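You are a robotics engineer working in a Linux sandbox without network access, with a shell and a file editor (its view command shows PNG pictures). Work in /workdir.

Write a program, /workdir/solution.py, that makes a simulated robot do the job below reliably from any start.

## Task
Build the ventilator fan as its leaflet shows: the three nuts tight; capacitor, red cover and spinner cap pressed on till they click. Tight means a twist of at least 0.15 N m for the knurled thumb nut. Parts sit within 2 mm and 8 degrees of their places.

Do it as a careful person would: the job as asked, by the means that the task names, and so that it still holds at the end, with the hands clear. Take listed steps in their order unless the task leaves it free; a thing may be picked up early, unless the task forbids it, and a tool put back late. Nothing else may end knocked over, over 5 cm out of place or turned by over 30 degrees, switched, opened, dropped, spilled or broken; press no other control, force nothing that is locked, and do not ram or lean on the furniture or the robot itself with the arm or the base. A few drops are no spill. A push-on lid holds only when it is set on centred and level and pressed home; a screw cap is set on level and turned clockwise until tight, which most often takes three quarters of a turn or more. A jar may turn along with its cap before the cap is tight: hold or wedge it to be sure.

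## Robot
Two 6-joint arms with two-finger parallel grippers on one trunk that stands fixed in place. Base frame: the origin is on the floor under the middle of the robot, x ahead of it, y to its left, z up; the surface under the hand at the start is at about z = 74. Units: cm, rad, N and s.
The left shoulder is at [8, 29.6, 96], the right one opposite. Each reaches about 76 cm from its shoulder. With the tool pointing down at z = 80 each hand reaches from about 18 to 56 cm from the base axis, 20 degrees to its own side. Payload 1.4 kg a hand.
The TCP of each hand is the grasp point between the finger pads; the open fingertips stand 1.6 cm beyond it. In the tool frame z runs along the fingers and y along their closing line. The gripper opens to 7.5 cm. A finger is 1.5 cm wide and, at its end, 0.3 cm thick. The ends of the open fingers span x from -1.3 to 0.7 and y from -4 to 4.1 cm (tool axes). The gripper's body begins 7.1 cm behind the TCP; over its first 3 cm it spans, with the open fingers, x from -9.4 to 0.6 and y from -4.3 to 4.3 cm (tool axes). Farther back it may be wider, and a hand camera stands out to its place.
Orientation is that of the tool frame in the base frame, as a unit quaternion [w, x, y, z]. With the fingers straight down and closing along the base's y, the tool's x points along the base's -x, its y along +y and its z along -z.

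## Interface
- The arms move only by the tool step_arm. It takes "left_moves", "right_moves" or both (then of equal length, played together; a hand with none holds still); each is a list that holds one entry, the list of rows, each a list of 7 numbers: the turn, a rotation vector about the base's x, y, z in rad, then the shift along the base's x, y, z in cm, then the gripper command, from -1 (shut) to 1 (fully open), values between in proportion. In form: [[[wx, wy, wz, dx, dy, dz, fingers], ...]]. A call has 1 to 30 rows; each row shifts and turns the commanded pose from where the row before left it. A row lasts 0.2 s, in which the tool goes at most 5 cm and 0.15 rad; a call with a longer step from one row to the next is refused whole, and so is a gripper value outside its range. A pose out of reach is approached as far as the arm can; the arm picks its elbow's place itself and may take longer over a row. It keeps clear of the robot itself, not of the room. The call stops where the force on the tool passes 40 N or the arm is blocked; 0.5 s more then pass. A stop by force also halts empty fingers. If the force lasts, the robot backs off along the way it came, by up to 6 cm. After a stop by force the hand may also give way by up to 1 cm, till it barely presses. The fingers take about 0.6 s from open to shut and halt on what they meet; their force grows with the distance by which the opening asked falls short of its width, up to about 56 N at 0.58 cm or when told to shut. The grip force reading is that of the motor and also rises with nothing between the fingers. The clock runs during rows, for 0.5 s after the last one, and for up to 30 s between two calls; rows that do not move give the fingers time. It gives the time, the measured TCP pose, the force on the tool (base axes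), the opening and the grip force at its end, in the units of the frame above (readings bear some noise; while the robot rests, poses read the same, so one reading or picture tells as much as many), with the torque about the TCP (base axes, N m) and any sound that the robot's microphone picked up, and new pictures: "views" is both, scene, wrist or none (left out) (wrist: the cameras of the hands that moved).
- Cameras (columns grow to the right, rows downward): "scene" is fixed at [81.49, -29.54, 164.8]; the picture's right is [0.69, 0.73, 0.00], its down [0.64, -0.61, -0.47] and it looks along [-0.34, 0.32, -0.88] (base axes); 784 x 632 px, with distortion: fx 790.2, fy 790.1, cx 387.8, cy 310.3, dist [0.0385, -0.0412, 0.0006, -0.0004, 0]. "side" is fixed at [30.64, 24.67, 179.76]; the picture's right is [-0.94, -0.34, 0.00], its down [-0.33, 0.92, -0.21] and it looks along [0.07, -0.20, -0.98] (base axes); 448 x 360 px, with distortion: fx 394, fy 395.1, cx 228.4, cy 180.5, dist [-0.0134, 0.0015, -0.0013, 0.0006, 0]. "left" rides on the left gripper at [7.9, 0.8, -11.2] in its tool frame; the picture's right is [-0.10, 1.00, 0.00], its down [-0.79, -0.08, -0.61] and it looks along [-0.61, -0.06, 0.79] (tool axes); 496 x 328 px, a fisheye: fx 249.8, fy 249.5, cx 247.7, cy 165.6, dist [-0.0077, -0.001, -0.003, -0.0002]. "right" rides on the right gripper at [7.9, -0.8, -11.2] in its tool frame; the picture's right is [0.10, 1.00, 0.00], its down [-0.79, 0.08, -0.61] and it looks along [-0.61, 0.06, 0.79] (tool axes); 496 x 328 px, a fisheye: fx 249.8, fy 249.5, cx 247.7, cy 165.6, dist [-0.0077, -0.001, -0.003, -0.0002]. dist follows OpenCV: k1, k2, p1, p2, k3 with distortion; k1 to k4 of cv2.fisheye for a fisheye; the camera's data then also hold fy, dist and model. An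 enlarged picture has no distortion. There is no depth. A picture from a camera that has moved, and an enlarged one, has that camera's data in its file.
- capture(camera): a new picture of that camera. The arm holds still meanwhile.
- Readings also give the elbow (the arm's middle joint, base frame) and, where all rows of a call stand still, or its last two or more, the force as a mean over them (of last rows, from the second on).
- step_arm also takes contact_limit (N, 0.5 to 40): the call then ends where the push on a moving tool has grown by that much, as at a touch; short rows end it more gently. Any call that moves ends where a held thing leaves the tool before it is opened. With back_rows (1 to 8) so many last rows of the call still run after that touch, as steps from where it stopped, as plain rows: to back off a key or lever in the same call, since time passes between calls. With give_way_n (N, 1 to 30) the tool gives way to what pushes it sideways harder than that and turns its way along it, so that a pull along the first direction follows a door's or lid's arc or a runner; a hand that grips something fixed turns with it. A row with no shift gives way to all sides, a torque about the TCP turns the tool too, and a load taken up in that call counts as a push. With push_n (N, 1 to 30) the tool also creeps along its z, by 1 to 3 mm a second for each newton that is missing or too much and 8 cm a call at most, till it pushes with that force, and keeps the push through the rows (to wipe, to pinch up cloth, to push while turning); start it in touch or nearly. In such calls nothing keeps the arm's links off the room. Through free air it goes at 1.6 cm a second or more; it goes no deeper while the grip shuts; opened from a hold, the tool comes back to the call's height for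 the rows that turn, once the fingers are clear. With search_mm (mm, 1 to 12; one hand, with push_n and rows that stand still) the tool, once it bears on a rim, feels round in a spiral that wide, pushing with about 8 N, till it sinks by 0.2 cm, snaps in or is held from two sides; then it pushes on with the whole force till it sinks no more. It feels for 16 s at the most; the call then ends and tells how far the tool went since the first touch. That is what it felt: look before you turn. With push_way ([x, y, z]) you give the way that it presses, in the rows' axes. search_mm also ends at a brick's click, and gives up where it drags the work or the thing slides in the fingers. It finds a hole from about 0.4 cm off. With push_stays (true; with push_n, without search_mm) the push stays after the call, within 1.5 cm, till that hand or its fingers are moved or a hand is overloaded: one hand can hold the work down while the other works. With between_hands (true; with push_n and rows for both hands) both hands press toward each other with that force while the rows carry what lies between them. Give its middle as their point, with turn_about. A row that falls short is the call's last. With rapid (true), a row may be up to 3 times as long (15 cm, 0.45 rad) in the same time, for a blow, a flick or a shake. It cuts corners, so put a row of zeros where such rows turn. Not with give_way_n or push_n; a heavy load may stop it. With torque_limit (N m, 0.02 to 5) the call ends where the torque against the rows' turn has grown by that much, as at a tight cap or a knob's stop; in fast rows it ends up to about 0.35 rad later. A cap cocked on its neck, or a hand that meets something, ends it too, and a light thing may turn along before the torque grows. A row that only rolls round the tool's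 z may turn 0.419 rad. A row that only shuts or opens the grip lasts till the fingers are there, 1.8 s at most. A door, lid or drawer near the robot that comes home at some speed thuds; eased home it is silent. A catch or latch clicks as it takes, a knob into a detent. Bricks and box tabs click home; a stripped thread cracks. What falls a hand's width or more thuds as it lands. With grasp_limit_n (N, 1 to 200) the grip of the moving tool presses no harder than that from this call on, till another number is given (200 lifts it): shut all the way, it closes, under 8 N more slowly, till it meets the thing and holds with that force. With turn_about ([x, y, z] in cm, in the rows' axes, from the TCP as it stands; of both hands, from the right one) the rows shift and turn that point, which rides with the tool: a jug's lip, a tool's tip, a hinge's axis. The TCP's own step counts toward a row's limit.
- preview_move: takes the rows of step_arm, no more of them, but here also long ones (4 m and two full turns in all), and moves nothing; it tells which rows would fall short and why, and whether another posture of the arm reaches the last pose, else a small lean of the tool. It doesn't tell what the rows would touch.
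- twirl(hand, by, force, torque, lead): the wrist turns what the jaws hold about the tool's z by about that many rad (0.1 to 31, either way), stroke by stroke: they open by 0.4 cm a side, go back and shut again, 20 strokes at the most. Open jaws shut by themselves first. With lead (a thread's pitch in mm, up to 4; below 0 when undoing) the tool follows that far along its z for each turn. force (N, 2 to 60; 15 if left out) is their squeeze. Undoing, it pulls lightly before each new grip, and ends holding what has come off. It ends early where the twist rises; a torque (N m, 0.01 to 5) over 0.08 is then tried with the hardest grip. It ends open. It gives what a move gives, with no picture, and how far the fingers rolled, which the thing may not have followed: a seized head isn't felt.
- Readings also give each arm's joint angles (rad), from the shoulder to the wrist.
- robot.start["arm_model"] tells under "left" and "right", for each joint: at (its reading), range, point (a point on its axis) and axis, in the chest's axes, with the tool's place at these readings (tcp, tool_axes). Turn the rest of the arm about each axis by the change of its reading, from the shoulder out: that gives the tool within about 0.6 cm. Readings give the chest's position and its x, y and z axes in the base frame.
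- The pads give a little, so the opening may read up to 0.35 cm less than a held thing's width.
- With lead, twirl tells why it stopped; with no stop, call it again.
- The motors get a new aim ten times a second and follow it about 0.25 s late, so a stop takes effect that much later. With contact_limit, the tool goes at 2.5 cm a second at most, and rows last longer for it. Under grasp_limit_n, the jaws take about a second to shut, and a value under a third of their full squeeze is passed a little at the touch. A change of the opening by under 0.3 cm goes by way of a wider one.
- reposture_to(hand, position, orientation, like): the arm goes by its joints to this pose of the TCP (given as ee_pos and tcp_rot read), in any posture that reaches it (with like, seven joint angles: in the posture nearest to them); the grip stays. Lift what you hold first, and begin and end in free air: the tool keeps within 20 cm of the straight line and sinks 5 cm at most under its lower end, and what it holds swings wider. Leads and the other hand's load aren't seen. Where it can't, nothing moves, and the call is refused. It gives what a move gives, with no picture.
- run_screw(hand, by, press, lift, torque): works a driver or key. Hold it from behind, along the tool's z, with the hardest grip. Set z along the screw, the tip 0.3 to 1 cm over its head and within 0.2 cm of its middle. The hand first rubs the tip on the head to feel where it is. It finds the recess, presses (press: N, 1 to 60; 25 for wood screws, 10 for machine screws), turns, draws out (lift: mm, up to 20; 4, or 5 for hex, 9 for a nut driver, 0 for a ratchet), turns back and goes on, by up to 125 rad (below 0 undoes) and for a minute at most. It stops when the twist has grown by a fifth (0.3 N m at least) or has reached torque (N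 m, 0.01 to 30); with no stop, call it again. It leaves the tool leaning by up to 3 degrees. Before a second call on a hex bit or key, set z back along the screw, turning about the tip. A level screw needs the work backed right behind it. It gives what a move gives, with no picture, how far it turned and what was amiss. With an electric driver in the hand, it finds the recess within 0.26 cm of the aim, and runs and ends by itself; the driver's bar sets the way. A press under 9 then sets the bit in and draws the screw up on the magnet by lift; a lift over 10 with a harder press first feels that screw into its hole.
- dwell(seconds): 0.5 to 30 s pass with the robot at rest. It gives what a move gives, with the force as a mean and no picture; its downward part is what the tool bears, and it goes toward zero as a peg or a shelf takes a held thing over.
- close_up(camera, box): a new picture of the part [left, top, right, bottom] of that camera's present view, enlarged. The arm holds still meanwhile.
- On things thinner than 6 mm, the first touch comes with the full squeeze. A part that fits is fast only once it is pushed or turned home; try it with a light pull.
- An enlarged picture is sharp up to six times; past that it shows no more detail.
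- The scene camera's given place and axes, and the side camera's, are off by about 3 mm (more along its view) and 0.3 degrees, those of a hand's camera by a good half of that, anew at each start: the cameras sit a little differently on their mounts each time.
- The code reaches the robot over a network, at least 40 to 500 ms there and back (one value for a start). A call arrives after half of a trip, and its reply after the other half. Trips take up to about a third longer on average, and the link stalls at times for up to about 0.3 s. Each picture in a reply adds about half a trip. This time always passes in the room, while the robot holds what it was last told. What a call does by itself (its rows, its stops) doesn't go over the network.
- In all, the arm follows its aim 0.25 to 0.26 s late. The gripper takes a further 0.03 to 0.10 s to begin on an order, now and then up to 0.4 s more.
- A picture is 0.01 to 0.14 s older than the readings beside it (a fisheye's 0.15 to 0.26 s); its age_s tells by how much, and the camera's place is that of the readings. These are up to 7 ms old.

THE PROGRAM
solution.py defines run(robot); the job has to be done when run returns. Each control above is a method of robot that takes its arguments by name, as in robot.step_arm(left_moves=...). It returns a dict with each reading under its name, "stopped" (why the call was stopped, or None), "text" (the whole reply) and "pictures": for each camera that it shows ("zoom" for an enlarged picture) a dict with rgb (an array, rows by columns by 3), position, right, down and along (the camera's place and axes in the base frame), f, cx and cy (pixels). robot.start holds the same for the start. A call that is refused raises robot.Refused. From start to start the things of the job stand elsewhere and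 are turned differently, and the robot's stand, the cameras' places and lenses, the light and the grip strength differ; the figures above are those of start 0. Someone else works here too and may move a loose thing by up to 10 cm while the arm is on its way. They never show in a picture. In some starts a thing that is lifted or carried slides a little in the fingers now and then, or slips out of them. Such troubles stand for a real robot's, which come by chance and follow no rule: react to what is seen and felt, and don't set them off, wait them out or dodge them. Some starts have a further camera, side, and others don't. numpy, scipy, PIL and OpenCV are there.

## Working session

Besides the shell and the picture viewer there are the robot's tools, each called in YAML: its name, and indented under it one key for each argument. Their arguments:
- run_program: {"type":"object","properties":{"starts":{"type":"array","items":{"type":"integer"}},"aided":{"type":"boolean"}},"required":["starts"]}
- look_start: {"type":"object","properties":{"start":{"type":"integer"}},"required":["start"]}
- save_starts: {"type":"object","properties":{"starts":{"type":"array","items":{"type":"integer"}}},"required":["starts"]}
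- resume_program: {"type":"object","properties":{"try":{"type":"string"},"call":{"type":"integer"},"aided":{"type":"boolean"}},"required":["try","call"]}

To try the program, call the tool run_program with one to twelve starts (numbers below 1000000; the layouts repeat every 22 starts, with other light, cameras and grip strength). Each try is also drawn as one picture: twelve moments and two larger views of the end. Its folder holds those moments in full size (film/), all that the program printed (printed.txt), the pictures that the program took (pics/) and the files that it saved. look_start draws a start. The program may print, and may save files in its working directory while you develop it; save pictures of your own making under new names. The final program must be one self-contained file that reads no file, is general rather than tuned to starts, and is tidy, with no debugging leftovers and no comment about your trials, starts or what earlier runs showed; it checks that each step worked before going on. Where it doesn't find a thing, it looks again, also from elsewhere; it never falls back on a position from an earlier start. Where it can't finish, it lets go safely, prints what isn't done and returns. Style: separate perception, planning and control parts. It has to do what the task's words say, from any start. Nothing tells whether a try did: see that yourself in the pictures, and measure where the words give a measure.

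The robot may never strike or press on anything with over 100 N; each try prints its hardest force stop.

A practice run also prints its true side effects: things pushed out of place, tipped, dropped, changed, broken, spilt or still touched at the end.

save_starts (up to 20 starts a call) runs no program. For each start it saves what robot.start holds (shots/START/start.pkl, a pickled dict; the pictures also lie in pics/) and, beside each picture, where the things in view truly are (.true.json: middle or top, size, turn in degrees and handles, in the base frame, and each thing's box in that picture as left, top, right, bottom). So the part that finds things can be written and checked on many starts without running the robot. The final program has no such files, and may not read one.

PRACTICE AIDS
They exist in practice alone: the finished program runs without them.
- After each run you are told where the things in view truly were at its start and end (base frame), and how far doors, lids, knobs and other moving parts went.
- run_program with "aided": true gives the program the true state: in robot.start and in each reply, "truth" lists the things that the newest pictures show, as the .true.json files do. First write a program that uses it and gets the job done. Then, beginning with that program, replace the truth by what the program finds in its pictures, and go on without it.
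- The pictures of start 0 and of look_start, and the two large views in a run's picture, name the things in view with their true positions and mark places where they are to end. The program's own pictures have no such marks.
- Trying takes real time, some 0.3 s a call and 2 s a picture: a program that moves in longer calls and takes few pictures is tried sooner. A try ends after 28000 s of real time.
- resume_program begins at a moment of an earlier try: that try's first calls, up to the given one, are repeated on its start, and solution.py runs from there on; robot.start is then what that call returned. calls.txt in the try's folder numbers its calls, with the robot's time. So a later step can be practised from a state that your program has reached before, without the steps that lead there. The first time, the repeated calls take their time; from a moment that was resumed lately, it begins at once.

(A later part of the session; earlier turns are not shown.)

```bash
cd /workdir; cat src/f_calibration.py src/h_planning.py
```

```text
# ======================================================================================
# Perception: where a hand truly is
# ======================================================================================

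class Calibration:
    """Learns from the hand's pictures how the true hand lies off its readings (a Kalman filter).

    The state: joint offsets, sag of the level joints, the base's error, the camera mount's error,
    and the error in the pose of the thing last seen.
    """

    OFFSETS, SAG, BASE, MOUNT, THING = slice(0, 6), slice(6, 9), slice(9, 15), slice(15, 21), slice(21, 27)

    def __init__(self, linkage, mount):
        self.linkage, self.mount = linkage, mount
        self.state = np.zeros(27)
        self.state[self.SAG] = 0.002
        self.spread = np.diag(np.square([0.05] * 6 + [0.0015] * 3 + [0.6, 0.6, 0.15] + [0.002] * 3
                                        + [0.15] * 3 + [0.003] * 3 + [1] * 6))
        self.last_seen = None

    def _bent(self, q, state):
        return state[self.OFFSETS] + np.r_[0, state[self.SAG] * self.linkage.loads(q), 0, 0]

    def _stand(self, state):
        return nudged(pose(None, self.linkage.base), state[self.BASE]) @ pose(None, -self.linkage.base)

    def tool(self, q, state=None):
        state = self.state if state is None else state
        return self._stand(state) @ self.linkage.tool(q + self._bent(q, state))

    def lens(self, state=None):
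        """The camera's pose in the tool's frame."""
        return nudged(self.mount, (self.state if state is None else state)[self.MOUNT])

    def readings(self, tool, margin=0.02):
        """The joint readings at which the true tool has a pose; None if it is out of reach."""
        true = self.linkage.joints(inverse(self._stand(self.state)) @ tool)
        if true is None or limit_margin(true) < margin:
            return None
        q = true - self._bent(true - self.state[self.OFFSETS], self.state)
        return q if limit_margin(q) >= margin else None

    def _as_seen(self, q, state):
        """The last seen thing's pose from the camera."""
        return inverse(self.tool(q, state) @ self.lens(state)) @ nudged(self.last_seen, state[self.THING])

    def _slopes(self, q, state, camera):
        here = camera @ self._as_seen(q, state)
        return here, np.column_stack([offset_between(here, camera @ self._as_seen(q, state + 1e-5 * step)) / 1e-5
                                      for step in np.eye(len(state))])

    def regard(self, at, spread):
        """Makes a thing the subject of the next pictures."""
        self.last_seen, self.state[self.THING] = at, 0
        self.spread[self.THING], self.spread[:, self.THING] = 0, 0
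        self.spread[self.THING, self.THING] = spread

    def expect(self, q, noise):
        """The camera's pose, where the subject should appear, and the spread of that."""
        camera = self.tool(q) @ self.lens()
        here, slopes = self._slopes(q, self.state, camera)
        return camera, here, slopes @ self.spread @ slopes.T + noise

    def learn(self, q, camera, fit, noise):
        """Takes in where the subject did appear, and gives its pose."""
        state = self.state
        for _ in range(3):
            here, slopes = self._slopes(q, state, camera)
            expected = slopes @ self.spread @ slopes.T + noise
            gain = self.spread @ slopes.T @ np.linalg.inv(expected)
            state = self.state + gain @ (offset_between(here, fit.at) + slopes @ (state - self.state))
        kept = np.eye(len(state)) - gain @ slopes
        self.state, self.spread = state, kept @ self.spread @ kept.T + gain @ (noise + fit.spread) @ gain.T
        return nudged(self.last_seen, state[self.THING])


def resting_spread(thing):
    """How a thing at rest may lie off its pose."""
    error, spin = thing.error, 0.3 * thing.error if thing.kind.period else 1e-3
    if thing.tilt < 0.1:
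        return spread_of([error, error, 0.06], [0.002, 0.002, spin / max(1, thing.kind.radius / 2)])
    pivot = thing.middle - thing.at[:3, 3]
    if abs(thing.tilt - np.pi / 2) < 0.1:
        return spread_of([error, error, 0.08], [0.02, 0.02, 0.15], pivot=pivot)
    return spread_of([error, error, 0.25], 0.2, pivot=pivot)


def model_noise(thing, eye):
    """The error that a model's own flaws leave in a fitted pose."""
    sight = thing.middle - eye
    flaw = 0.015 / max(thing.kind.radius, thing.kind.height / 3)
    axes = rot(swing(EZ, unit(sight)))
    return spread_of([0.02, 0.02, flaw * norm(sight)], flaw, axes, thing.middle - thing.at[:3, 3])


def locate(calibration, shot, thing, opening, others, again=False):
    """Corrects a thing's pose, and the calibration, from a hand's picture. It tells whether the thing is there."""
    picture, q = shot
    if not again:
        calibration.regard(thing.at, resting_spread(thing))
    noise = model_noise(thing, picture["position"]) + again * spread_of(0.06, 0.002)
    camera, expected, spread = calibration.expect(q, noise)
    others = [gripper_body(calibration.tool(q), opening), *others]
    fit = search_pose([View(picture, camera)], Body(thing.solids, expected), spread, others)
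    offset = offset_between(expected, fit.at)
    if fit.score < 0.2 or fit.share < 0.15 or offset @ np.linalg.solve(spread, offset) > 40:
        return False
    thing.at, thing.error = calibration.learn(q, camera, fit, noise), 0.25
    return True


def sight(calibration, shot, body, spread, opening, others):
    """Fits a body to a hand's picture and leaves the calibration as it is."""
    picture, q = shot
    tool = calibration.tool(q)
    return search_pose([View(picture, tool @ calibration.lens())], body, spread, [gripper_body(tool, opening), *others])


def locate_held(calibration, shot, thing, hold, opening, others):
    """The tool's pose in the frame of the thing that it holds; None if the picture does not show it."""
    tool = calibration.tool(shot[1])
    expected = tool @ inverse(hold)
    pinch = carry(tool, EZ) - expected[:3, 3]
    spread = spread_of([0.15, 0.1, 0.15], [0.01, 0.06, 0.01], tool[:3, :3], pinch)
    fit = sight(calibration, shot, Body(thing.solids, expected), spread, opening, others)
    return inverse(fit.at) @ tool if fit.score > 0.17 else None


# ======================================================================================
# Planning: clearances, grips, free spots and routes
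# ======================================================================================

class Room:
    """The things on the table, and the bounds of the table itself."""

    def __init__(self):
        self.things = []
        self.near, self.left = 20.0, 40.0

    def of_kind(self, kind):
        return [thing for thing in self.things if thing.kind is kind]

    def without(self, *things):
        return [thing for thing in self.things if thing not in things]

    def around(self, thing):
        """The things that stand in the same column as a thing."""
        return [other for other in self.without(thing) if norm((other.middle - thing.middle)[:2]) < 1]

    def support(self, place):
        """The height of the table or the board under a place."""
        for board in self.of_kind(BOARD):
            if (np.abs(carry(inverse(board.at), [*place[:2], 0])[:2]) < board.solids[0].half[:2]).all():
                return TABLE + 2 * board.solids[0].half[2]
        return TABLE

    def bounds_clearance(self, points):
        x, y, z = points.T
        return min((z - TABLE).min(), (self.left - y).min(), np.maximum(x - self.near, z - TABLE - 14).min())


def clearance(body, corners, things):
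    """How far a body with these corners stays from some things; exact up to about 2 cm."""
    low, high = corners.min(0) - 2, corners.max(0) + 2
    least, clouds = 2.0, []
    for thing in things:
        size = thing.kind.radius + thing.kind.height / 2
        if (thing.middle + size > low).all() and (thing.middle - size < high).all():
            cloud = carry(thing.at, thing.kind.cloud)
            clouds.append(cloud[((cloud > low) & (cloud < high)).all(1)])
            if thing.kind.radius > 2.5:
                least = min(least, thing.distance(corners).min())
    if clouds and len(points := np.vstack(clouds)):
        least = min(least, body.distance(points).min())
    return least


def hand_clearance(room, tool, opening, things):
    """The hand's least distance from the things, and that from the table and its bounds."""
    hand = Body(finger_solids(round(10 * opening)) + PALM + CAMERA_MOUNT, tool)
    corners = hand.outline()
    return clearance(hand, corners, things), room.bounds_clearance(corners)


def load_clearance(room, kind, at, things):
    corners = carry(at, kind.outline)
    return min(clearance(Body(kind.solids, at), corners, things), room.bounds_clearance(corners))


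def flipped(thing):
    return thing.at @ turned(np.eye(4), np.pi * EX, thing.kind.middle)


class Grip:
    """A way to hold a thing: hold is the tool's pose in the thing's frame at the pose start."""

    def __init__(self, start, hold, width, lean):
        self.start, self.hold, self.width, self.lean = start, hold, width, lean
        self.opening = min(width + 1.6, WIDEST)

    @property
    def tool(self):
        return self.start @ self.hold


def closing_lines(at, width):
    """The level lines along which the fingers can close on a band, in its thing's frame, and the widths."""
    up = at[2, :3]
    if not np.isscalar(width):
        return [(sign * line, w) for line, w in zip((EX, EY), width) for sign in (1, -1) if abs(line @ up) < 0.35]
    if abs(up[2]) > 0.98:
        return [(rot([0, 0, angle])[:, 1], width) for angle in np.radians(np.arange(0, 360, 10))]
    return [(sign * unit(np.cross(EZ, up)), width) for sign in (1, -1)]


def grips(room, thing, leans):
    """Ways to hold a thing. Their lean is the tilt that the tool has when the thing is upright."""
    starts = [thing.at] + [flipped(thing)] * thing.kind.two_ended
    floor = min(thing.outline()[:, 2].min(), room.support(thing.middle))
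    for at, (band, low, high) in itertools.product(starts, thing.kind.bands):
        for (line, width), lean in itertools.product(closing_lines(at, band), leans):
            turn = tool_turn(np.arctan2(-line[0], line[1]), lean)
            sine, _, cosine = -(at[:3, :3] @ turn)[2]
            if cosine < 0.55:
                continue
            depth = np.clip((high - low) / 2, 0.25, 0.9)
            lowest = min(low + depth * max(0, np.cos(lean)) + 0.58 * abs(np.sin(lean)), high - 0.15)
            for height in [lowest] + [high - 0.45] * int(lean < -0.3 and high - lowest > 0.7):
                room_below = carry(at, EZ * height)[2] - floor - 0.17
                beyond = min(depth, (room_below - 0.58 * abs(sine)) / cosine)
                yield Grip(at, pose(turn, EZ * height - turn[:, 2] * (FINGERTIP - beyond)), width, lean)


def awkwardness(arm, tools):
    """A cost for how near its limits an arm comes at some poses; None if one is out of reach."""
    worst = 0.0
    for tool in tools:
        q = arm.calibration.readings(tool)
        if q is None:
            return None
        worst = max(worst, 0.25 * abs(q[5]) + 0.4 * abs(q[4] - np.pi / 2) + 2 * max(0, 0.7 - q[2])
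                    + 4 * max(0, 0.1 - limit_margin(q)))
    return worst


def backed_off(tool, distance):
    return shifted(tool, -distance * tool[:3, 2])


def crowding(room, tools, opening, things, least=0.05):
    """A cost for how near the hand comes to things at some poses; None if it meets one."""
    worst = 0.0
    for tool in tools:
        from_things, from_bounds = hand_clearance(room, tool, opening, things)
        if from_things < least or from_bounds < 0.05:
            return None
        worst = max(worst, 3 * max(0, 0.7 - from_things))
    return worst


def cheapest(options, surcharge, patience=100):
    """The best of some (cost, option) pairs once a further cost, dear to work out, is added."""
    best, best_cost, tried = None, np.inf, 0
    for cost, option in sorted(options, key=lambda pair: pair[0]):
        if cost >= best_cost or tried > patience:
            break
        extra = surcharge(option)
        tried += best is not None
        if extra is not None and cost + extra < best_cost:
            best, best_cost = option, cost + extra
    return best, best_cost


def best_grip(room, arm, thing, leans, own_cost):
    """The best grip with which an arm can lift a thing, and its cost. own_cost gives None for a useless grip."""
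    others, options = room.without(thing), []
    if norm((thing.middle - arm.linkage.base)[:2]) < 74:
        for grip in grips(room, thing, leans):
            if arm.linkage.joints(grip.tool) is not None and (cost := own_cost(grip)) is not None:
                options.append((cost, grip))

    def surcharge(grip):
        reach = awkwardness(arm, [grip.tool, shifted(grip.tool, 1.5 * EZ), backed_off(grip.tool, 4)])
        if reach is None or hand_clearance(room, grip.tool, grip.width + 0.4, [thing])[0] < 0:
            return None
        way_in = [backed_off(grip.tool, distance) for distance in (0, 1.5, 3)]
        for spare, extra in ((1.6, 0.0), (1.0, 0.4), (0.6, 1.0)):
            grip.opening = min(grip.width + spare, WIDEST)
            if (cost := crowding(room, way_in, grip.opening, others)) is not None:
                return reach + cost + extra
        return None

    return cheapest(options, surcharge)


def best_release(room, arm, hold, width, places, rise, things):
    """The best of some places for a held thing, reached from so far above, and its cost."""
    options = []
    for place in places:
        tools = [shifted(place @ hold, EZ * height) for height in (0, rise / 2, rise)]
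        cost = awkwardness(arm, tools + [shifted(tools[0], -0.7 * EZ)])
        if cost is not None:
            options.append((cost, (place, tools)))
    best, cost = cheapest(options, lambda option: crowding(room, option[1], width + 0.6, things), 20)
    return best and best[0], cost


def widest_opening(room, tool, width, things):
    """How far the fingers can open from a width, there and on their way out."""
    for spare in (1.6, 1.2, 0.8):
        opening = min(width + spare, WIDEST)
        if all(hand_clearance(room, backed_off(tool, back), opening, things)[0] > 0.2 for back in (0, 1.5)):
            return opening
    return min(width + 0.5, WIDEST)


def way_out(room, tool, thing):
    """How far the hand must back off till its fingers are past a thing."""
    for distance in np.arange(2.0, 12, 0.5):
        if hand_clearance(room, backed_off(tool, distance), 0, [thing])[0] > 1.2:
            return distance
    return 12.0


def turns_of(at, period):
    return [at @ upright(0, 0, 0, angle) for angle in np.arange(0, 2 * np.pi - 0.01, period or np.radians(10))]


def free_spots(room, thing, keep_clear=()):
    """Places on the table with room round them, each with how much room it has."""
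    x, y = np.meshgrid(np.arange(room.near + 6, 50, 2.0), np.arange(-42, room.left - 7, 2.0))
    spots = np.stack([x.ravel(), y.ravel(), np.full(x.size, TABLE + 0.3)], 1)
    gaps = np.full(len(spots), 9.0)
    for other in [*room.without(thing), *keep_clear]:
        gaps = np.minimum(gaps, footprint_distance(other, spots) - thing.kind.radius)
    return [(spot[:2], gap) for spot, gap in zip(spots, gaps) if gap > 1.5]


def footprint_distance(thing, points):
    corners = thing.outline()[:, :2]
    planes = ConvexHull(corners).equations
    return (points[:, :2] @ planes[:, :2].T + planes[:, 2]).max(1)


def raised(arm, tool, height):
    """Joint readings for the tool lifted to a height, and drawn in as far as that takes."""
    tool = shifted(tool, EZ * max(0, height - tool[2, 3]))
    inward = unit((arm.linkage.base - tool[:3, 3]) * [1, 1, 0])
    for pull in sorted(range(-12, 25), key=abs):
        q = arm.calibration.readings(shifted(tool, inward * pull))
        if q is not None:
            return q
    return None


def route(room, arm, goal):
    """Joint readings along the lowest way to the goal's on which the hand and its load stay clear."""
    things = room.without(arm.load)

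    def gap(q):
        tool = arm.calibration.tool(q)
        least = min(hand_clearance(room, tool, arm.opening, things))
        if arm.load:
            least = min(least, load_clearance(room, arm.load.kind, tool @ inverse(arm.hold), things))
        return least

    ends = [(arm.linkage.tool(q)[:3, 3], gap(q)) for q in (arm.q, goal)]
    best, best_shortfall = [arm.q, goal], np.inf
    for height in (0, 80, 84, 88, 92, 96, 100):
        vias = [raised(arm, arm.calibration.tool(q), height) for q in (arm.q, goal)]
        path = [arm.q] + [q for q in vias if q is not None] + [goal]
        shortfall = 0.0
        for q in strung(np.array(path), 0.04):
            place = arm.linkage.tool(q)[:3, 3]
            wanted = min(1.8, *(free - 0.15 + 0.3 * norm((place - end)[:2]) for end, free in ends))
            shortfall = max(shortfall, wanted - gap(q))
            if shortfall >= best_shortfall:
                break
        if shortfall < best_shortfall:
            best, best_shortfall = path, shortfall
        if shortfall <= 0:
            break
    return best
```

```bash
cd /workdir; cat src/i_arm.py src/j_job.py
```

```text
# ======================================================================================
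# Control: one arm
# ======================================================================================

NUDGE = np.array([1.0] * 3 + [0.05] * 3)


class Setback(Exception):
    """A step did not go as planned; it may be tried again."""


class Link:
    """The robot and its newest readings."""

    def __init__(self, robot):
        self.robot, self.readings, self.snaps = robot, dict(robot.start), 0

    def call(self, control, **arguments):
        try:
            reply = getattr(self.robot, control)(**arguments)
        except self.robot.Refused as refusal:
            raise Setback(f"the robot refused {control}: {refusal}") from refusal
        self.readings.update(reply)
        self.snaps += any(line.startswith("heard") and ("snap" in line or "click" in line)
                          for line in reply["text"].splitlines())
        return reply

    def close_up(self, camera, box):
        return self.call("close_up", camera=camera, box=[int(round(side)) for side in box])["pictures"]["zoom"]


def box_round(pixels, size, margin, aspect=1.0):
    """A box inside a picture of that size, round some pixels, not enlarged more than is sharp."""
    low, high = np.clip([pixels.min(0) - margin, pixels.max(0) + margin], 0, size)
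    width = np.clip(max((high - low) * [1, aspect]), size[0] / 6, min(size[0], size[1] * aspect))
    extent = np.array([width, width / aspect])
    corner = np.clip((low + high - extent) / 2, 0, size - extent)
    return [*corner, *(corner + extent)]


class Arm:
    """Moves one hand. Poses of the tool are true ones, as the calibration tells them."""

    def __init__(self, link, side):
        self.link, self.side = link, side
        self.linkage = Linkage(side, link.readings["chest position"])
        self.optics = link.robot.start["pictures"][side]
        self.aim = self.linkage.tool(self.q)
        self.calibration = Calibration(self.linkage, inverse(self.aim) @ camera_pose(self.optics))
        self.fingers = 1.0
        self.load, self.hold = None, None

    def reading(self, name):
        return self.link.readings[f"{self.side}_{name}"]

    @property
    def q(self):
        return np.delete(self.reading("joint angles"), 2)

    @property
    def tool(self):
        return self.calibration.tool(self.q)

    @property
    def opening(self):
        return self.reading("gripper_width")

    def send(self, rows, **options):
        """Plays rows of shifts and turns. It gives why the arm was stopped, if it was."""
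        for first in range(0, len(rows), 30):
            moves = [[*map(float, row[3:]), *map(float, row[:3]), self.fingers] for row in rows[first:first + 30]]
            stopped = self.link.call("step_arm", **{f"{self.side}_moves": [moves]}, **options)["stopped"]
            if stopped or "push_n" in options:
                self.aim = self.linkage.tool(self.q)
            if stopped and self.load and "left the tool" in stopped:
                raise Setback(f"the {self.load.kind.name} slipped out of the fingers")
            if stopped:
                return stopped
        return None

    def play(self, joints, rest=0, **options):
        aims = [self.aim] + [self.linkage.tool(q) for q in joints]
        self.aim = aims[-1]
        return self.send([offset_between(a, b) for a, b in itertools.pairwise(aims)] + [np.zeros(6)] * rest, **options)

    def follow(self, path, speed=18.0):
        """Goes through some joint readings, starting and ending gently."""
        fine = np.vstack([strung(np.array(path), 0.02), path[-1]])
        tools = [self.linkage.tool(q) for q in fine]
        steps = np.array([offset_between(a, b) for a, b in itertools.pairwise(tools)])
        times = np.r_[0, np.cumsum(np.maximum(norm(steps[:, :3]) / speed, norm(steps[:, 3:]) / 0.65) + 1e-9)]
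        count = int(times[-1] / 0.2) + 3
        pace = np.minimum(np.minimum(np.arange(count), np.arange(count)[::-1]) * 0.4 + 0.25, 1)
        at_times = np.cumsum(pace) / pace.sum() * times[-1]
        self.aim = tools[0]
        joints = np.column_stack([np.interp(at_times, times, column) for column in fine.T])
        if stopped := self.play(joints, rest=1):
            raise Setback(f"the {self.side} arm was stopped on its way: {stopped}")

    def glide(self, goal, speed=5.0, rest=0, **options):
        """Goes straight to a pose. It gives why the arm was stopped, if it was."""
        start = self.calibration.tool(self.linkage.joints(self.aim))
        offset = offset_between(start, goal)
        count = int(max(norm(offset[:3]) / (0.2 * speed), norm(offset[3:]) / 0.1)) + 1
        joints = [self.calibration.readings(nudged(start, offset * (k + 1) / count), -0.1) for k in range(count)]
        if any(q is None for q in joints):
            raise Setback(f"the {self.side} arm cannot reach that far")
        return self.play(joints, rest, **options)

    def settle(self, goal, across=0.07, along=0.12, tries=6):
        """Makes up for the joints' lag till the fingertips are at a pose. It gives what is left."""
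        self.glide(goal, rest=1)
        for attempt in range(tries + 1):
            error = offset_between(self.tool, goal)
            if attempt == tries or norm(error[:2]) < across and abs(error[2]) < along and norm(error[3:]) < 0.015:
                return error
            self.send([np.clip(0.7 * error, -NUDGE, NUDGE)])

    def set_fingers(self, opening, **options):
        self.fingers = float(np.clip(2 * opening / WIDEST - 1, -1, 1))
        self.send([np.zeros(6)] * 3, **options)

    def push(self, force, seconds, **options):
        """Pushes straight down, then eases off to a light touch."""
        self.send([np.zeros(6)] * round(seconds / 0.2), push_n=force, push_way=[0, 0, -1], **options)
        self.send([np.zeros(6)] * 10, push_n=1, push_way=[0, 0, -1])

    def picture_of(self, points, margin=1.0):
        """A picture round some points, and the joint readings when it was taken."""
        camera = self.tool @ self.calibration.lens()
        local = carry(inverse(camera), points)
        across = norm(local[:, :2])
        pixels = local[:, :2] * (np.arctan2(across, local[:, 2]) / across)[:, None] * self.optics["f"]
        pixels += [self.optics["cx"], self.optics["cy"]]
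        size = np.array(self.optics["rgb"].shape[1::-1])
        margin *= self.optics["f"] / norm(local.mean(0))
        picture = self.link.close_up(self.side, box_round(pixels, size, margin))
        q = self.linkage.joints(camera_pose(picture) @ inverse(self.calibration.mount))
        return picture, self.q if q is None else q


# ======================================================================================
# Control: looking, taking and putting down
# ======================================================================================

PARKED = {"left": np.array([0.0, -0.45, 1.9, 1.5, 1.571, 0]), "right": np.array([0.6, -0.45, 1.9, 1.5, 1.571, 0])}


def degrees(first, last, step=5):
    return np.radians(np.arange(first, last + 1, step))


class Bench:
    """Both arms at the table."""

    def __init__(self, robot):
        self.link = Link(robot)
        self.arms = [Arm(self.link, side) for side in SIDES]
        self.room = Room()

    def park(self, arm):
        if np.abs(arm.q - PARKED[arm.side]).max() > 0.1:
            arm.follow(route(self.room, arm, PARKED[arm.side]))

    def travel(self, arm, tool):
        for other in self.arms:
            if other is not arm:
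                self.park(other)
        goal = arm.calibration.readings(tool, 0)
        if goal is None:
            raise Setback(f"the {arm.side} arm cannot reach that far")
        arm.follow(route(self.room, arm, goal))

    def in_view(self, arm, *besides):
        if arm.load:
            arm.load.at = arm.tool @ inverse(arm.hold)
        return [thing for thing in self.room.without(*besides) if norm(thing.middle - arm.tool[:3, 3]) < 30]

    def look_at(self, arm, thing, again=False):
        """Corrects a thing's pose, and that of all that is fitted to it. It tells whether the thing is there."""
        shot, before = arm.picture_of(thing.outline(), 0.8 + 2 * thing.error), thing.at
        found = locate(arm.calibration, shot, thing, arm.opening, self.in_view(arm, thing), again)
        for part in thing.fitted:
            part.at = thing.at @ inverse(before) @ part.at
        return found

    def sight(self, arm, thing, spread):
        shot = arm.picture_of(thing.outline(), 0.8)
        return sight(arm.calibration, shot, thing, spread, arm.opening, self.in_view(arm, thing))

    def look_at_load(self, arm):
        others = self.in_view(arm, arm.load)
        shot = arm.picture_of(arm.load.outline(), 0.6)
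        hold = locate_held(arm.calibration, shot, arm.load, arm.hold, arm.opening, others)
        if hold is None:
            raise Setback(f"the {arm.load.kind.name} does not lie right in the fingers")
        arm.hold = hold

    def calibrate(self, arm, landmark):
        """Looks at a thing from several sides."""
        way = (landmark.middle - arm.linkage.base) * [1, 1, 0]
        bearing, seen = np.arctan2(way[1], way[0]), 0
        for swerve, tilt, distance in ((0, 0.1, 32), (1.1, 0, 28), (-1.1, 0, 28), (0, 0.6, 30)):
            turn = tool_turn(bearing + swerve, tilt)
            aimed = arm.calibration.lens()[:3, 3] + distance * np.array([-0.35, 0, 0.94])
            tool = pose(turn, landmark.at[:3, 3] - turn @ aimed)
            tools = [shifted(tool, EZ * max(0, 89 - tool[2, 3]) - pull * unit(way)) for pull in range(0, 30, 2)]
            tool = next((tool for tool in tools if arm.calibration.readings(tool, 0.08) is not None), None)
            if tool is not None:
                self.travel(arm, tool)
                landmark.error = 0.15
                seen += self.look_at(arm, landmark, again=seen > 0)
        if not seen:
            raise Setback(f"the hand does not see the {landmark.kind.name}")

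    def take(self, arm, thing, leans, own_cost):
        """Looks at a thing from near by, grips it and lifts it."""
        grip, _ = best_grip(self.room, arm, thing, leans, own_cost)

        def near_by(option):
            cost = own_cost(option)
            return None if cost is None else cost + 2 * norm(offset_between(arm.tool, option.tool)[3:])

        for _ in range(3):
            if grip is None:
                raise Setback(f"no grip on the {thing.kind.name}")
            back = way_out(self.room, grip.tool, thing)
            arm.fingers = 2 * grip.opening / WIDEST - 1
            self.travel(arm, backed_off(grip.tool, back))
            if not self.look_at(arm, thing):
                raise Setback(f"the {thing.kind.name} is not where it was")
            grip, _ = best_grip(self.room, arm, thing, leans, near_by)
            if grip and norm(offset_between(arm.tool, backed_off(grip.tool, back)) * [1, 1, 1, 5, 5, 5]) < 2:
                break
        else:
            raise Setback(f"no steady grip on the {thing.kind.name}")
        arm.fingers = 2 * grip.opening / WIDEST - 1
        arm.settle(backed_off(grip.tool, back - 0.8), 0.15, 0.3, 2)
        arm.glide(backed_off(grip.tool, 0.6))
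        arm.settle(grip.tool, 0.09, 0.09)
        tool = arm.tool
        arm.set_fingers(0)
        if abs(arm.opening - grip.width + 0.1) > 0.35:
            arm.set_fingers(grip.opening)
            arm.glide(backed_off(grip.tool, back))
            raise Setback(f"the fingers missed the {thing.kind.name}")
        arm.load, arm.hold = thing, inverse(grip.start) @ tool
        arm.hold[:3, 3] -= arm.hold[:3, 1] * (arm.hold[:3, 1] @ arm.hold[:3, 3])
        arm.glide(shifted(tool, 1.5 * EZ), rest=1)
        self.look_at_load(arm)

    def let_go(self, arm):
        thing, tool = arm.load, arm.tool
        thing.at, arm.load = tool @ inverse(arm.hold), None
        arm.set_fingers(widest_opening(self.room, tool, arm.opening, self.room.without(thing)))
        self.withdraw(arm, tool, thing)

    def withdraw(self, arm, tool, thing):
        back = max(way_out(self.room, tool, other) for other in [thing, *self.room.around(thing)])
        if arm.glide(backed_off(tool, back), rest=1):
            arm.glide(backed_off(tool, back), rest=1)

    def put_down(self, arm, place):
        thing = arm.load
        self.travel(arm, shifted(place @ arm.hold, 1.5 * EZ))
        self.look_at_load(arm)
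        arm.settle(shifted(place @ arm.hold, 0.5 * EZ), 0.2, 0.2, 3)
        arm.glide(shifted(place @ arm.hold, -0.3 * EZ), 2.0, rest=1)
        self.let_go(arm)
        thing.at, thing.error = place, 0.25
        if not self.look_at(arm, thing):
            raise Setback(f"the {thing.kind.name} did not stay where it was put")


# ======================================================================================
# Control: the job
# ======================================================================================

class Job(Bench):
    def __init__(self, robot):
        super().__init__(robot)
        self.steps = leaflet()

    @property
    def frame(self):
        return self.room.of_kind(FRAME)[0]

    def bring_near(self, thing):
        arm = min(self.arms, key=lambda arm: norm(thing.middle - arm.linkage.base))
        self.take(arm, thing, degrees(-20, 55), lambda grip: abs(grip.lean))
        spots = sorted(free_spots(self.room, thing), key=lambda spot: abs(norm(spot[0] - arm.linkage.base[:2]) - 36) * 0.1 - min(spot[1], 5) + 0.05 * norm(spot[0] - self.frame.middle[:2]))
        for spot, _ in spots[:20]:
            place, _ = best_release(self.room, arm, arm.hold, arm.opening, turns_of(upright(*spot, TABLE), 0), 1.5, self.room.without(thing))
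            if place is not None:
                return self.put_down(arm, place)
        raise Setback("no free spot")

    def fetch(self, step):
        """Gets a part into a hand in a way that suits its place."""
        leans, own_cost = degrees(0, np.degrees(step.lean)), lambda grip: abs(grip.lean)
        for _ in range(4):
            loose = [thing for thing in self.room.of_kind(step.kind) if thing not in self.frame.fitted]
            options = [(best_grip(self.room, arm, thing, leans, own_cost)[1], arm, thing) for arm in self.arms for thing in loose]
            cost, arm, thing = min(options, key=lambda option: option[0])
            if np.isfinite(cost):
                self.take(arm, thing, leans, own_cost)
                return arm
            self.bring_near(loose[0])
        raise Setback("cannot fetch")

    def look_at_frame(self, arm):
        if not self.look_at(arm, self.frame):
            raise Setback("the frame is not where it was")

    def look_at_shaft(self, arm):
        """Finds how the rotor leans in its bearing."""
        rotor = next(part for part in self.frame.fitted if part.kind is ROTOR)
        rotor.at = self.frame.at @ next(step.place for step in self.steps if step.kind is ROTOR)
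        fit = self.sight(arm, rotor, spread_of([0.03, 0.03, 0.04], 0.025, pivot=0.7 * EZ))
        if fit.score > 0.15:
            rotor.at = fit.at

    def seat(self, step, place, height=0.0):
        """A part's pose so far over its place."""
        at = shifted(self.frame.at @ place, height * EZ)
        if step.on_shaft:
            rotor = next(part for part in self.frame.fitted if part.kind is ROTOR)
            at[:3, 3] = carry(rotor.at, EZ * (at[2, 3] - rotor.at[2, 3]))
        return at

    def height_over(self, arm, place):
        return (arm.tool @ inverse(arm.hold))[2, 3] - (self.frame.at @ place)[2, 3]

    def line_up(self, arm, step):
        """Brings the held part over its place. It gives that place in the frame's own axes."""
        thing, rise = arm.load, step.gates[0] + (2.5 if step.on_shaft else 1.5)
        places = [shifted(self.frame.at @ at, step.short * EZ) for at in turns_of(step.place, step.period)]
        if step.kind is NUT:
            places = [at for at in places if self.strokes_fit(arm, at @ arm.hold)]
        place, _ = best_release(self.room, arm, arm.hold, arm.opening, places, rise, self.room.without(thing))
        if place is None:
            raise Setback(f"no way to set the {thing.kind.name} in")
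        place = inverse(self.frame.at) @ shifted(place, -step.short * EZ)
        self.travel(arm, self.seat(step, place, rise) @ arm.hold)
        self.look_at_load(arm)
        self.look_at_frame(arm)
        if step.on_shaft:
            self.look_at_shaft(arm)
        return place

    def strokes_fit(self, arm, tool):
        tools = [tool @ upright(0, 0, 0, angle) for angle in np.arange(-0.4, 1.9, 0.25)]
        return awkwardness(arm, tools) is not None and crowding(self.room, tools, 3.2, self.room.of_kind(ROTOR), 0.4) is not None

    def lower(self, arm, step, place, height):
        """Lowers the held part to a height over its place, a little at a time. It tells whether it got there."""
        level = self.height_over(arm, place)
        stride = 0.9
        while True:
            level = max(level - stride, height)
            arm.glide(self.seat(step, place, level - 0.3) @ arm.hold, 3.0, rest=1)
            if self.height_over(arm, place) > level + 0.22:
                return False
            if level == height:
                return True
            stride = 1.5

    def work_in(self, arm, step, place, height):
        """Lowers the held part, and feels for the way where it sticks."""
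        for options in ({}, {}, {"search_mm": 4}, {"search_mm": 4}):
            if self.lower(arm, step, place, height):
                return True
            arm.push(6, 1.0, **options)
            if self.height_over(arm, place) < height + 0.22:
                return True
        return False

    def set_in(self, arm, step):
        """Lowers the held part into its place."""
        for _ in range(3):
            place = self.line_up(arm, step)
            snaps = self.link.snaps
            for gate, height in zip(step.gates, [gate + 0.6 for gate in step.gates[1:]] + [step.short]):
                arm.settle(self.seat(step, place, gate + 0.5) @ arm.hold, 0.1, 0.2, 3)
                self.look_at_frame(arm)
                arm.settle(self.seat(step, place, gate + 0.2) @ arm.hold, 0.06, 0.12)
                if step.kind is NUT:
                    return place
                if step.clicks and height == step.short:
                    height = max(gate - 0.55, 0)
                if not self.work_in(arm, step, place, height):
                    break
            else:
                if step.clicks:
                    for force in (14, 22, 30):
                        if self.link.snaps == snaps:
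                            arm.push(force, 2.4)
                return place
            arm.glide(self.seat(step, place, step.gates[0] + 1.0) @ arm.hold)
        raise Setback(f"the {step.kind.name} does not go in")

    def misfit(self, arm, step, place):
        """How far over its seat a part is seen, and its tilt; None if it is not seen there."""
        thing = step.thing
        self.look_at_frame(arm)
        thing.at = self.seat(step, place)
        fit = self.sight(arm, thing, spread_of([0.05, 0.05, 0.4], [0.06, 0.06, 0.03], pivot=thing.kind.middle))
        if fit.score < 0.17:
            return None
        seen = Thing(thing.kind, fit.at)
        return seen.middle[2] - thing.middle[2], seen.tilt
```

```bash
cd /workdir; cat dev/trace.py dev/exp.py dev/lib.py dev/data.py dev/calls.py dev/bundle.py; ls runs; ls runs/009_start0 | head -50
```

```text
# dev only: tracing and recording
import pickle,time,os,json
np.set_printoptions(precision=2,suppress=True,linewidth=220,legacy='1.25')
_log=open('trace.txt','w');_depth=[0];_link=[None];_fits=open('fits.pkl','wb');_n=[0]
def say(*a):
    t=_link[0].readings['t'] if _link[0] else 0
    print('%d %.0f'%(_n[0],t),' '*_depth[0]+' '.join(str(x) for x in a),file=_log,flush=True)
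def _fmt(x):
    if isinstance(x,Thing): return '%s%s'%(x.kind.name.split()[-1],np.round(x.at[:3,3],1))+(' T%d'%np.degrees(x.tilt) if x.tilt>.1 else '')
    if isinstance(x,Arm): return x.side[0].upper()
    if isinstance(x,np.ndarray): return str(x[:3,3] if x.shape==(4,4) else x) if x.size<=16 else '..'
    if type(x).__name__=='Step': return 'step:'+x.kind.name
    if isinstance(x,(float,np.floating)): return '%.2f'%x
    if isinstance(x,tuple): return ' '.join(map(_fmt,x))
    if isinstance(x,(int,str,bool,np.bool_)) or x is None: return str(x)
    return ''
def traced(owner,name,enter=True):
    f=getattr(owner,name)
    def g(self,*a,**k):
        if enter: say(name,*map(_fmt,a))
        _depth[0]+=1
        try: r=f(self,*a,**k)
        except Setback as e:
            if not getattr(e,'said',0): say('SETBACK',e);e.said=1
            raise
        finally: _depth[0]-=1
        if not enter: say(name,*map(_fmt,a),'->',_fmt(r))
        return r
    setattr(owner,name,g)
_call=Link.call;_rec=open('replies.pkl','wb')
def _recorded(self,control,**k):
    _link[0]=self;r=_call(self,control,**k);_n[0]+=1
    pickle.dump((control,k,{**r,'pictures':{c:{a:b for a,b in p.items() if a!='rgb'} for c,p in r.get('pictures',{}).items()}}),_rec);_rec.flush()
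    extra=[l[:300] for l in r['text'].split('\n') if not l.startswith(('t:','left','right','chest','stops so far','stopped'))] if control not in('close_up','capture') else []
    if extra or r.get('stopped'): say('!!',control,r.get('stopped'),*extra)
    return r
Link.call=_recorded
_search=search_pose
def search_pose(views,body,spread,others=(),*a,**k):
    f=_search(views,body,spread,others,*a,**k);d=offset_between(body.at,f.at)
    name=[v.name for v in globals().values() if isinstance(v,Kind) and v.solids is body.solids]
    say('fit',*name,'s%.2f sh%.2f'%(f.score,f.share),'d',d[:3],np.round(np.degrees(d[3:]),1),'chi%.0f'%(d@np.linalg.solve(spread,d)))
    nm=lambda o:o.kind.name if isinstance(o,Thing) else round(20*o.solids[1].corners[:,1].min())
    pickle.dump(dict(n=_n[0],name=name,cam=views[0].at,f=views[0].f,c=views[0].centre,prior=body.at,spread=spread,at=f.at,score=f.score,others=[(nm(o),o.at) for o in others]),_fits);_fits.flush()
    return f
for _m in 'calibrate take put_down bring_near fetch line_up let_go set_in work_in press_home screw_on survey recover shift drag'.split():
    if hasattr(Job,_m): traced(Job,_m)
for _m in 'lower height_over misfit'.split():
    if hasattr(Job,_m): traced(Job,_m,False)
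traced(Arm,'settle',False);traced(Arm,'push')
def _plain(v): return v.name if isinstance(v,Kind) else None
def checkpoint(job,tag):
    class P(pickle.Pickler):
        def persistent_id(self,o):
            if o is job.link.robot: return ('robot',)
            if isinstance(o,type) and globals().get(o.__name__) is o: return ('class',o.__name__)
            if isinstance(o,Kind): return ('kind',o.name)
            for k in _ALL:
                if o is k.solids: return ('solids',k.name)
    with open('state_%s_%d.pkl'%(tag,_n[0]),'wb') as f: P(f).dump(job.__dict__)
_ALL=[v for v in list(globals().values()) if isinstance(v,Kind)]
def restore(path,robot):
    K={k.name:k for k in _ALL}
    class U(pickle.Unpickler):
        def persistent_load(self,p): return robot if p[0]=='robot' else globals()[p[1]] if p[0]=='class' else K[p[1]] if p[0]=='kind' else K[p[1]].solids
    job=Job.__new__(Job);job.__dict__=U(open(path,'rb')).load();_link[0]=job.link
    fresh=leaflet()
    for a,b in zip(fresh,job.steps): a.thing=b.thing
    job.steps=fresh
    return job
RESUME=None
def truth(job,kind,near):
    c=[t for t in job.link.readings.get('truth',[]) if KINDS.get(t['name'].split()[-1]) is kind]
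    if c:
        t=min(c,key=lambda t:norm(np.array(t['centre'])-near));say('TRUE',kind.name,t['centre'],t['foot_top_z'],t['yaw'],'tilt',t['tilt'])
KINDS={'frame':FRAME,'tube':TUBE,'bearing':BEARING,'stator':STATOR,'rotor':ROTOR,'spacer':SPACER,'shield':SHIELD,'collar':COLLAR,'propeller':PROPELLER,'carrier':FUSE,'nut':NUT}
def begin(robot):
    job=Job(robot);room=job.room;room.left=50
    room.things=[Thing(KINDS[t['name'].split()[-1]],upright(*t['centre'][:2],t['foot_top_z'][0],np.radians(t['yaw']))) for t in robot.start['truth'] if t['name'].split()[-1] in KINDS]
    sc=View(pickle.load(open('/workdir/shots/0/start.pkl','rb'))['pictures']['scene'])
    room.things+=[Thing(BOARD,upright(52.3,26,74)),Thing(CAPACITOR,upright(*sc.at_height([473,112],76.5)[:2],74)),Thing(CAP,upright(*sc.at_height([631,233],75)[:2],74),.6),Thing(COVER,upright(*sc.at_height([175,422],75.6)[:2],74,0),.6)]
    cover=room.things[-1];job.park(job.arms[1]);s2=View(robot.start['pictures']['scene']);v=View(job.link.close_up('scene',box_round(s2.project(cover.outline()),s2.size,20,784/632)))
    cover.at=max((_search([v],Body(COVER.solids,cover.at@upright(0,0,0,a)),spread_of([.4,.4,.05],[.003,.003,.2])) for a in np.arange(10)*.314),key=lambda f:f.score).at
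    L,R=job.arms
    for arm in job.arms: job.calibrate(arm,job.frame)
    job.take(L,job.frame,degrees(0,40),lambda g:abs(g.lean))
    job.put_down(L,upright(36.5,-.2,74,-np.pi/2));truth(job,FRAME,0)
    return job
def run(robot):
    job=restore(RESUME,robot) if RESUME else begin(robot)
    for k,step in enumerate(job.steps):
        if step.thing: continue
        checkpoint(job,'s%d'%k)
        job.link.call('capture',camera='scene')
        T=[t for t in job.link.readings['truth'] if KINDS.get(t['name'].split()[-1]) is step.kind];mine=job.room.of_kind(step.kind)
        new=[t for t in T if all(norm(np.array(t['centre'])-m.middle)>1.8 for m in mine)];lost=[m for m in mine if m not in job.frame.fitted and all(norm(np.array(t['centre'])-m.middle)>1.8 for t in T)]
        for t in new:
            if lost: m=min(lost,key=lambda m:norm(np.array(t['centre'])-m.middle));m.at=upright(*t['centre'][:2],t['foot_top_z'][0],np.radians(t['yaw']));say('MOVED',m.kind.name)
        try:
            arm=job.fetch(step);thing=arm.load;place=job.set_in(arm,step)
            if step.kind is NUT:
                checkpoint(job,'n%d'%k);tool=arm.tool
                arm.push(3,1.4);job.height_over(arm,place);job.look_at_load(arm);job.height_over(arm,place)
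                for it in range(5):
                    q0=arm.q;r=job.link.call('twirl',hand=arm.side,by=[3,12,31,31,31][it],force=20,torque=.25,lead=1.0);arm.aim=arm.linkage.tool(arm.q)
                    say('q',q0,arm.q,'w',arm.opening);job.height_over(arm,place)
                    arm.load=None;thing.at=job.seat(step,place,.4);job.look_at_frame(arm);f=job.sight(arm,thing,spread_of([.05,.05,.4],.03));truth(job,NUT,thing.middle);arm.load=thing
                    if 'tight' in r['text'] or 'rose' in r['text'] or r['stopped']: break
            job.let_go(arm);step.thing=thing;job.frame.fitted.append(thing)
            job.misfit(arm,step,place);truth(job,step.kind,thing.middle)
        except Setback as e:
            print(e)
            if 'not where it was' in str(e) and 'frame' not in str(e):
                job.link.call('capture',camera='scene')
                T=[t for t in job.link.readings['truth'] if KINDS.get(t['name'].split()[-1]) is step.kind]
                say(T)
            break
    for arm in job.arms: job.park(arm)
import glob,sys
sys.path.insert(0,'/workdir/dev')
for _f in sorted(glob.glob('/workdir/src/*.py')): exec(compile(open(_f).read(),_f,'exec'))
from data import *
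import json,time,os
np.set_printoptions(precision=2,suppress=True,linewidth=170,legacy='1.25')
KINDS={'frame':FRAME,'tube':TUBE,'bearing':BEARING,'stator':STATOR,'rotor':ROTOR,'spacer':SPACER,'shield':SHIELD,'collar':COLLAR,'propeller':PROPELLER,'carrier':FUSE,'nut':NUT}
def true_things(tr):
    return [Thing(KINDS[t['name'].split()[-1]],upright(*t['centre'][:2],t['foot_top_z'][0],np.radians(t['yaw']))) for t in tr if t['name'].split()[-1] in KINDS]
def shot(st): return json.load(open(f'/workdir/shots/{st%22}/pics/000_scene.true.json'))['things']
def draw(view,bodies,others=(),crop=True,up=2):
    im=cv2.resize(view.rgb,None,fx=up,fy=up,interpolation=cv2.INTER_CUBIC) if up!=1 else view.rgb.copy();allp=[]
    for b in bodies:
        e=Edges(view,b,others);_,px,_=e.in_picture(b.at);allp.append(px)
        for p,w in zip(px,e.weights): cv2.circle(im,tuple(np.round(((p+.5)*up-.5)*16).astype(int).tolist()),12,(0,255,0) if w>.6 else (255,0,255),-1,cv2.LINE_AA,4)
    px=np.vstack(allp) if allp else []
    if crop and len(px):
        c=(px.min(0)+px.max(0))/2*up;h=((px.max(0)-px.min(0)).max()/2+15)*up
        im=cv2.getRectSubPix(im,(int(2*h),int(2*h)),tuple(c))
    return im
import pickle,cv2,numpy as np
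def load(run):
    L=pickle.load(open(f'/workdir/runs/{run}/log.pkl','rb'))
    for e in L:
        e['pic']['rgb']=cv2.imdecode(e['pic'].pop('png'),1)[...,::-1].copy()
    return L
def sheet(ims,name,cols=3,size=None,labels=None):
    ims=[np.ascontiguousarray(i) for i in ims]
    if size: ims=[cv2.resize(i,(size,int(size*i.shape[0]/i.shape[1])),interpolation=cv2.INTER_AREA if size<i.shape[1] else cv2.INTER_CUBIC) for i in ims]
    H=max(i.shape[0] for i in ims);W=max(i.shape[1] for i in ims)
    rows=(len(ims)+cols-1)//cols;out=np.zeros((H*rows,W*cols,3),np.uint8)
    for k,i in enumerate(ims):
        if i.ndim==2: i=np.dstack([i]*3)
        i=i.copy()
        if labels: cv2.putText(i,str(labels[k]),(4,16),0,.5,(255,255,0),1,cv2.LINE_AA)
        out[k//cols*H:k//cols*H+i.shape[0],k%cols*W:k%cols*W+i.shape[1]]=i
    cv2.imwrite('/workdir/v/'+name+'.jpg',out[...,::-1],[1,92])
import sys;exec(open('/workdir/dev/bundle.py').read())
run,h,a,b=sys.argv[1],sys.argv[2],int(sys.argv[3]),int(sys.argv[4])
R=list(stream(f'/workdir/runs/{run}/replies.pkl'))
for n in range(a,b+1):
    c,k,r=R[n-1]
    if h+'_ee_pos' not in r: print(n,c);continue
    m=np.array(k[h+'_moves'][0]) if h+'_moves' in k else np.zeros((0,7))
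    print(n,c[:5],len(m),m[:,3:6].sum(0),np.degrees(m[:,:3].sum(0)).round(1),{a:b for a,b in k.items() if 'moves' not in a and a!='push_way'} or '',r['t'],r[h+'_ee_pos'],r[h+'_ft_force'],r[h+'_wrist_torque'][2],r[h+'_gripper_width'],r['stopped'] or '')
exec(open('/workdir/dev/lib.py').read())
from scipy.spatial import cKDTree
BYNAME={v.name:v for v in list(globals().values()) if isinstance(v,Kind)}
def stream(path):
    f=open(path,'rb')
    while True:
        try: yield pickle.load(f)
        except EOFError: return
def zoom_files(run):
    ns=[k+1 for k,r in enumerate(stream(f'/workdir/runs/{run}/replies.pkl')) if r[0]=='close_up']
    fs=sorted(glob.glob(f'/workdir/runs/{run}/pics/*_zoom.png'),key=lambda p:int(os.path.basename(p).split('_')[0]))
    return dict(zip(ns,fs))
def fits(run,name=None):
    out=[];files=zoom_files(run)
    for e in stream(f'/workdir/runs/{run}/fits.pkl'):
        if name and e['name']!=[name]: continue
        p=files.get(e['n'])
        if p is None: continue
        rgb=cv2.imread(p)[...,::-1].copy()
        e['view']=View(dict(rgb=rgb,f=e['f'],cx=e['c'][0],cy=e['c'][1]),e['cam'])
        e['others']=[Thing(BYNAME[n],a) if isinstance(n,str) else gripper_body(a,n/10) for n,a in e['others']]
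        out.append(e)
    return out
def bundle(make,p0,obs,free=None,iters=(4,3,2.5,2,1.5,1.5),psig=.15,slack=(1,.1)):
    free=free or list(p0);p=dict(p0);SP=spread_of(*slack)
    for rad in iters:
        S=make(p);n=len(free);A=np.eye(n)/psig**2;b=-np.array([p[k]-p0[k] for k in free])/psig**2
        DS=[make({**p,k:p[k]+1e-4}) for k in free];sc=[]
        for o in obs:
            v,oth=o['view'],o['others'];sp_=o.get('sp',SP)
            f=fit_pose([v],Body(S,o['at']),o.get('anchor',o['at']),sp_,oth,reach=rad);at=o['at']=f.at;sc.append(f.score)
            e=Edges(v,Body(S,at),oth);eye=carry(inverse(at),v.eye);sp=6/v.scale(at[:3,3])
            if len(e.points)<8: continue
            allp=lambda S_:np.concatenate([x[0] for s in S_ for x in s.edges(eye,sp)])
            P=allp(S);idx=cKDTree(P).query(e.points)[1]
            world,nr,off,worth=e.match(at,rad)
            loc=(world-v.eye)@v.at[:3,:3];d=loc[:,2:]
            sl=np.hstack([nr,-(nr*loc[:,:2]).sum(1,keepdims=True)/d])*v.f/d@v.at[:3,:3].T
            Jp=np.hstack([sl,np.cross(world-at[:3,3],sl)]);Jd=np.zeros((len(idx),n))
            for j,D in enumerate(DS):
                Q=allp(D)
                if Q.shape==P.shape:
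                    dq=(Q-P)[idx]/1e-4;dq[norm(dq)>30]=0;Jd[:,j]=((dq@at[:3,:3].T)*sl).sum(1)
            w=e.weights*worth**2/(1+(off/(.6*rad))**2)**2/(2+rad**2)
            H=Jp.T*w@Jp+np.linalg.inv(sp_);C=Jd.T*w@Jp
            A+=Jd.T*w@Jd-C@np.linalg.solve(H,C.T);b+=Jd.T@(w*off)
            v.tensors.clear()
        dx=np.linalg.solve(A,b)
        for k,x in zip(free,dx): p[k]+=x
        print(rad,'score %.3f'%np.mean(sc))
    sd=np.sqrt(np.diag(np.linalg.inv(A)))
    print(' '.join('%s=%.3f(%d)'%(k,p[k],s*1000) for k,s in zip(free,sd)))
    return p
002_start0
003_start2
004_start0
005_start0
005_start10
005_start17
005_start2
005_start3
005_start4
006_start0
007_start0
007_start2
007_start22
008_start0
008_start22
009_start0
009_start22
009_start44
009_start66
calls.txt
film
film.png
fits.pkl
pics
printed.txt
replies.pkl
solution.py
state_s0_39.pkl
state_s1_99.pkl
state_s2_129.pkl
state_s3_168.pkl
state_s4_198.pkl
state_s5_229.pkl
state_s6_265.pkl
state_s7_294.pkl
state_s8_328.pkl
trace.txt
```

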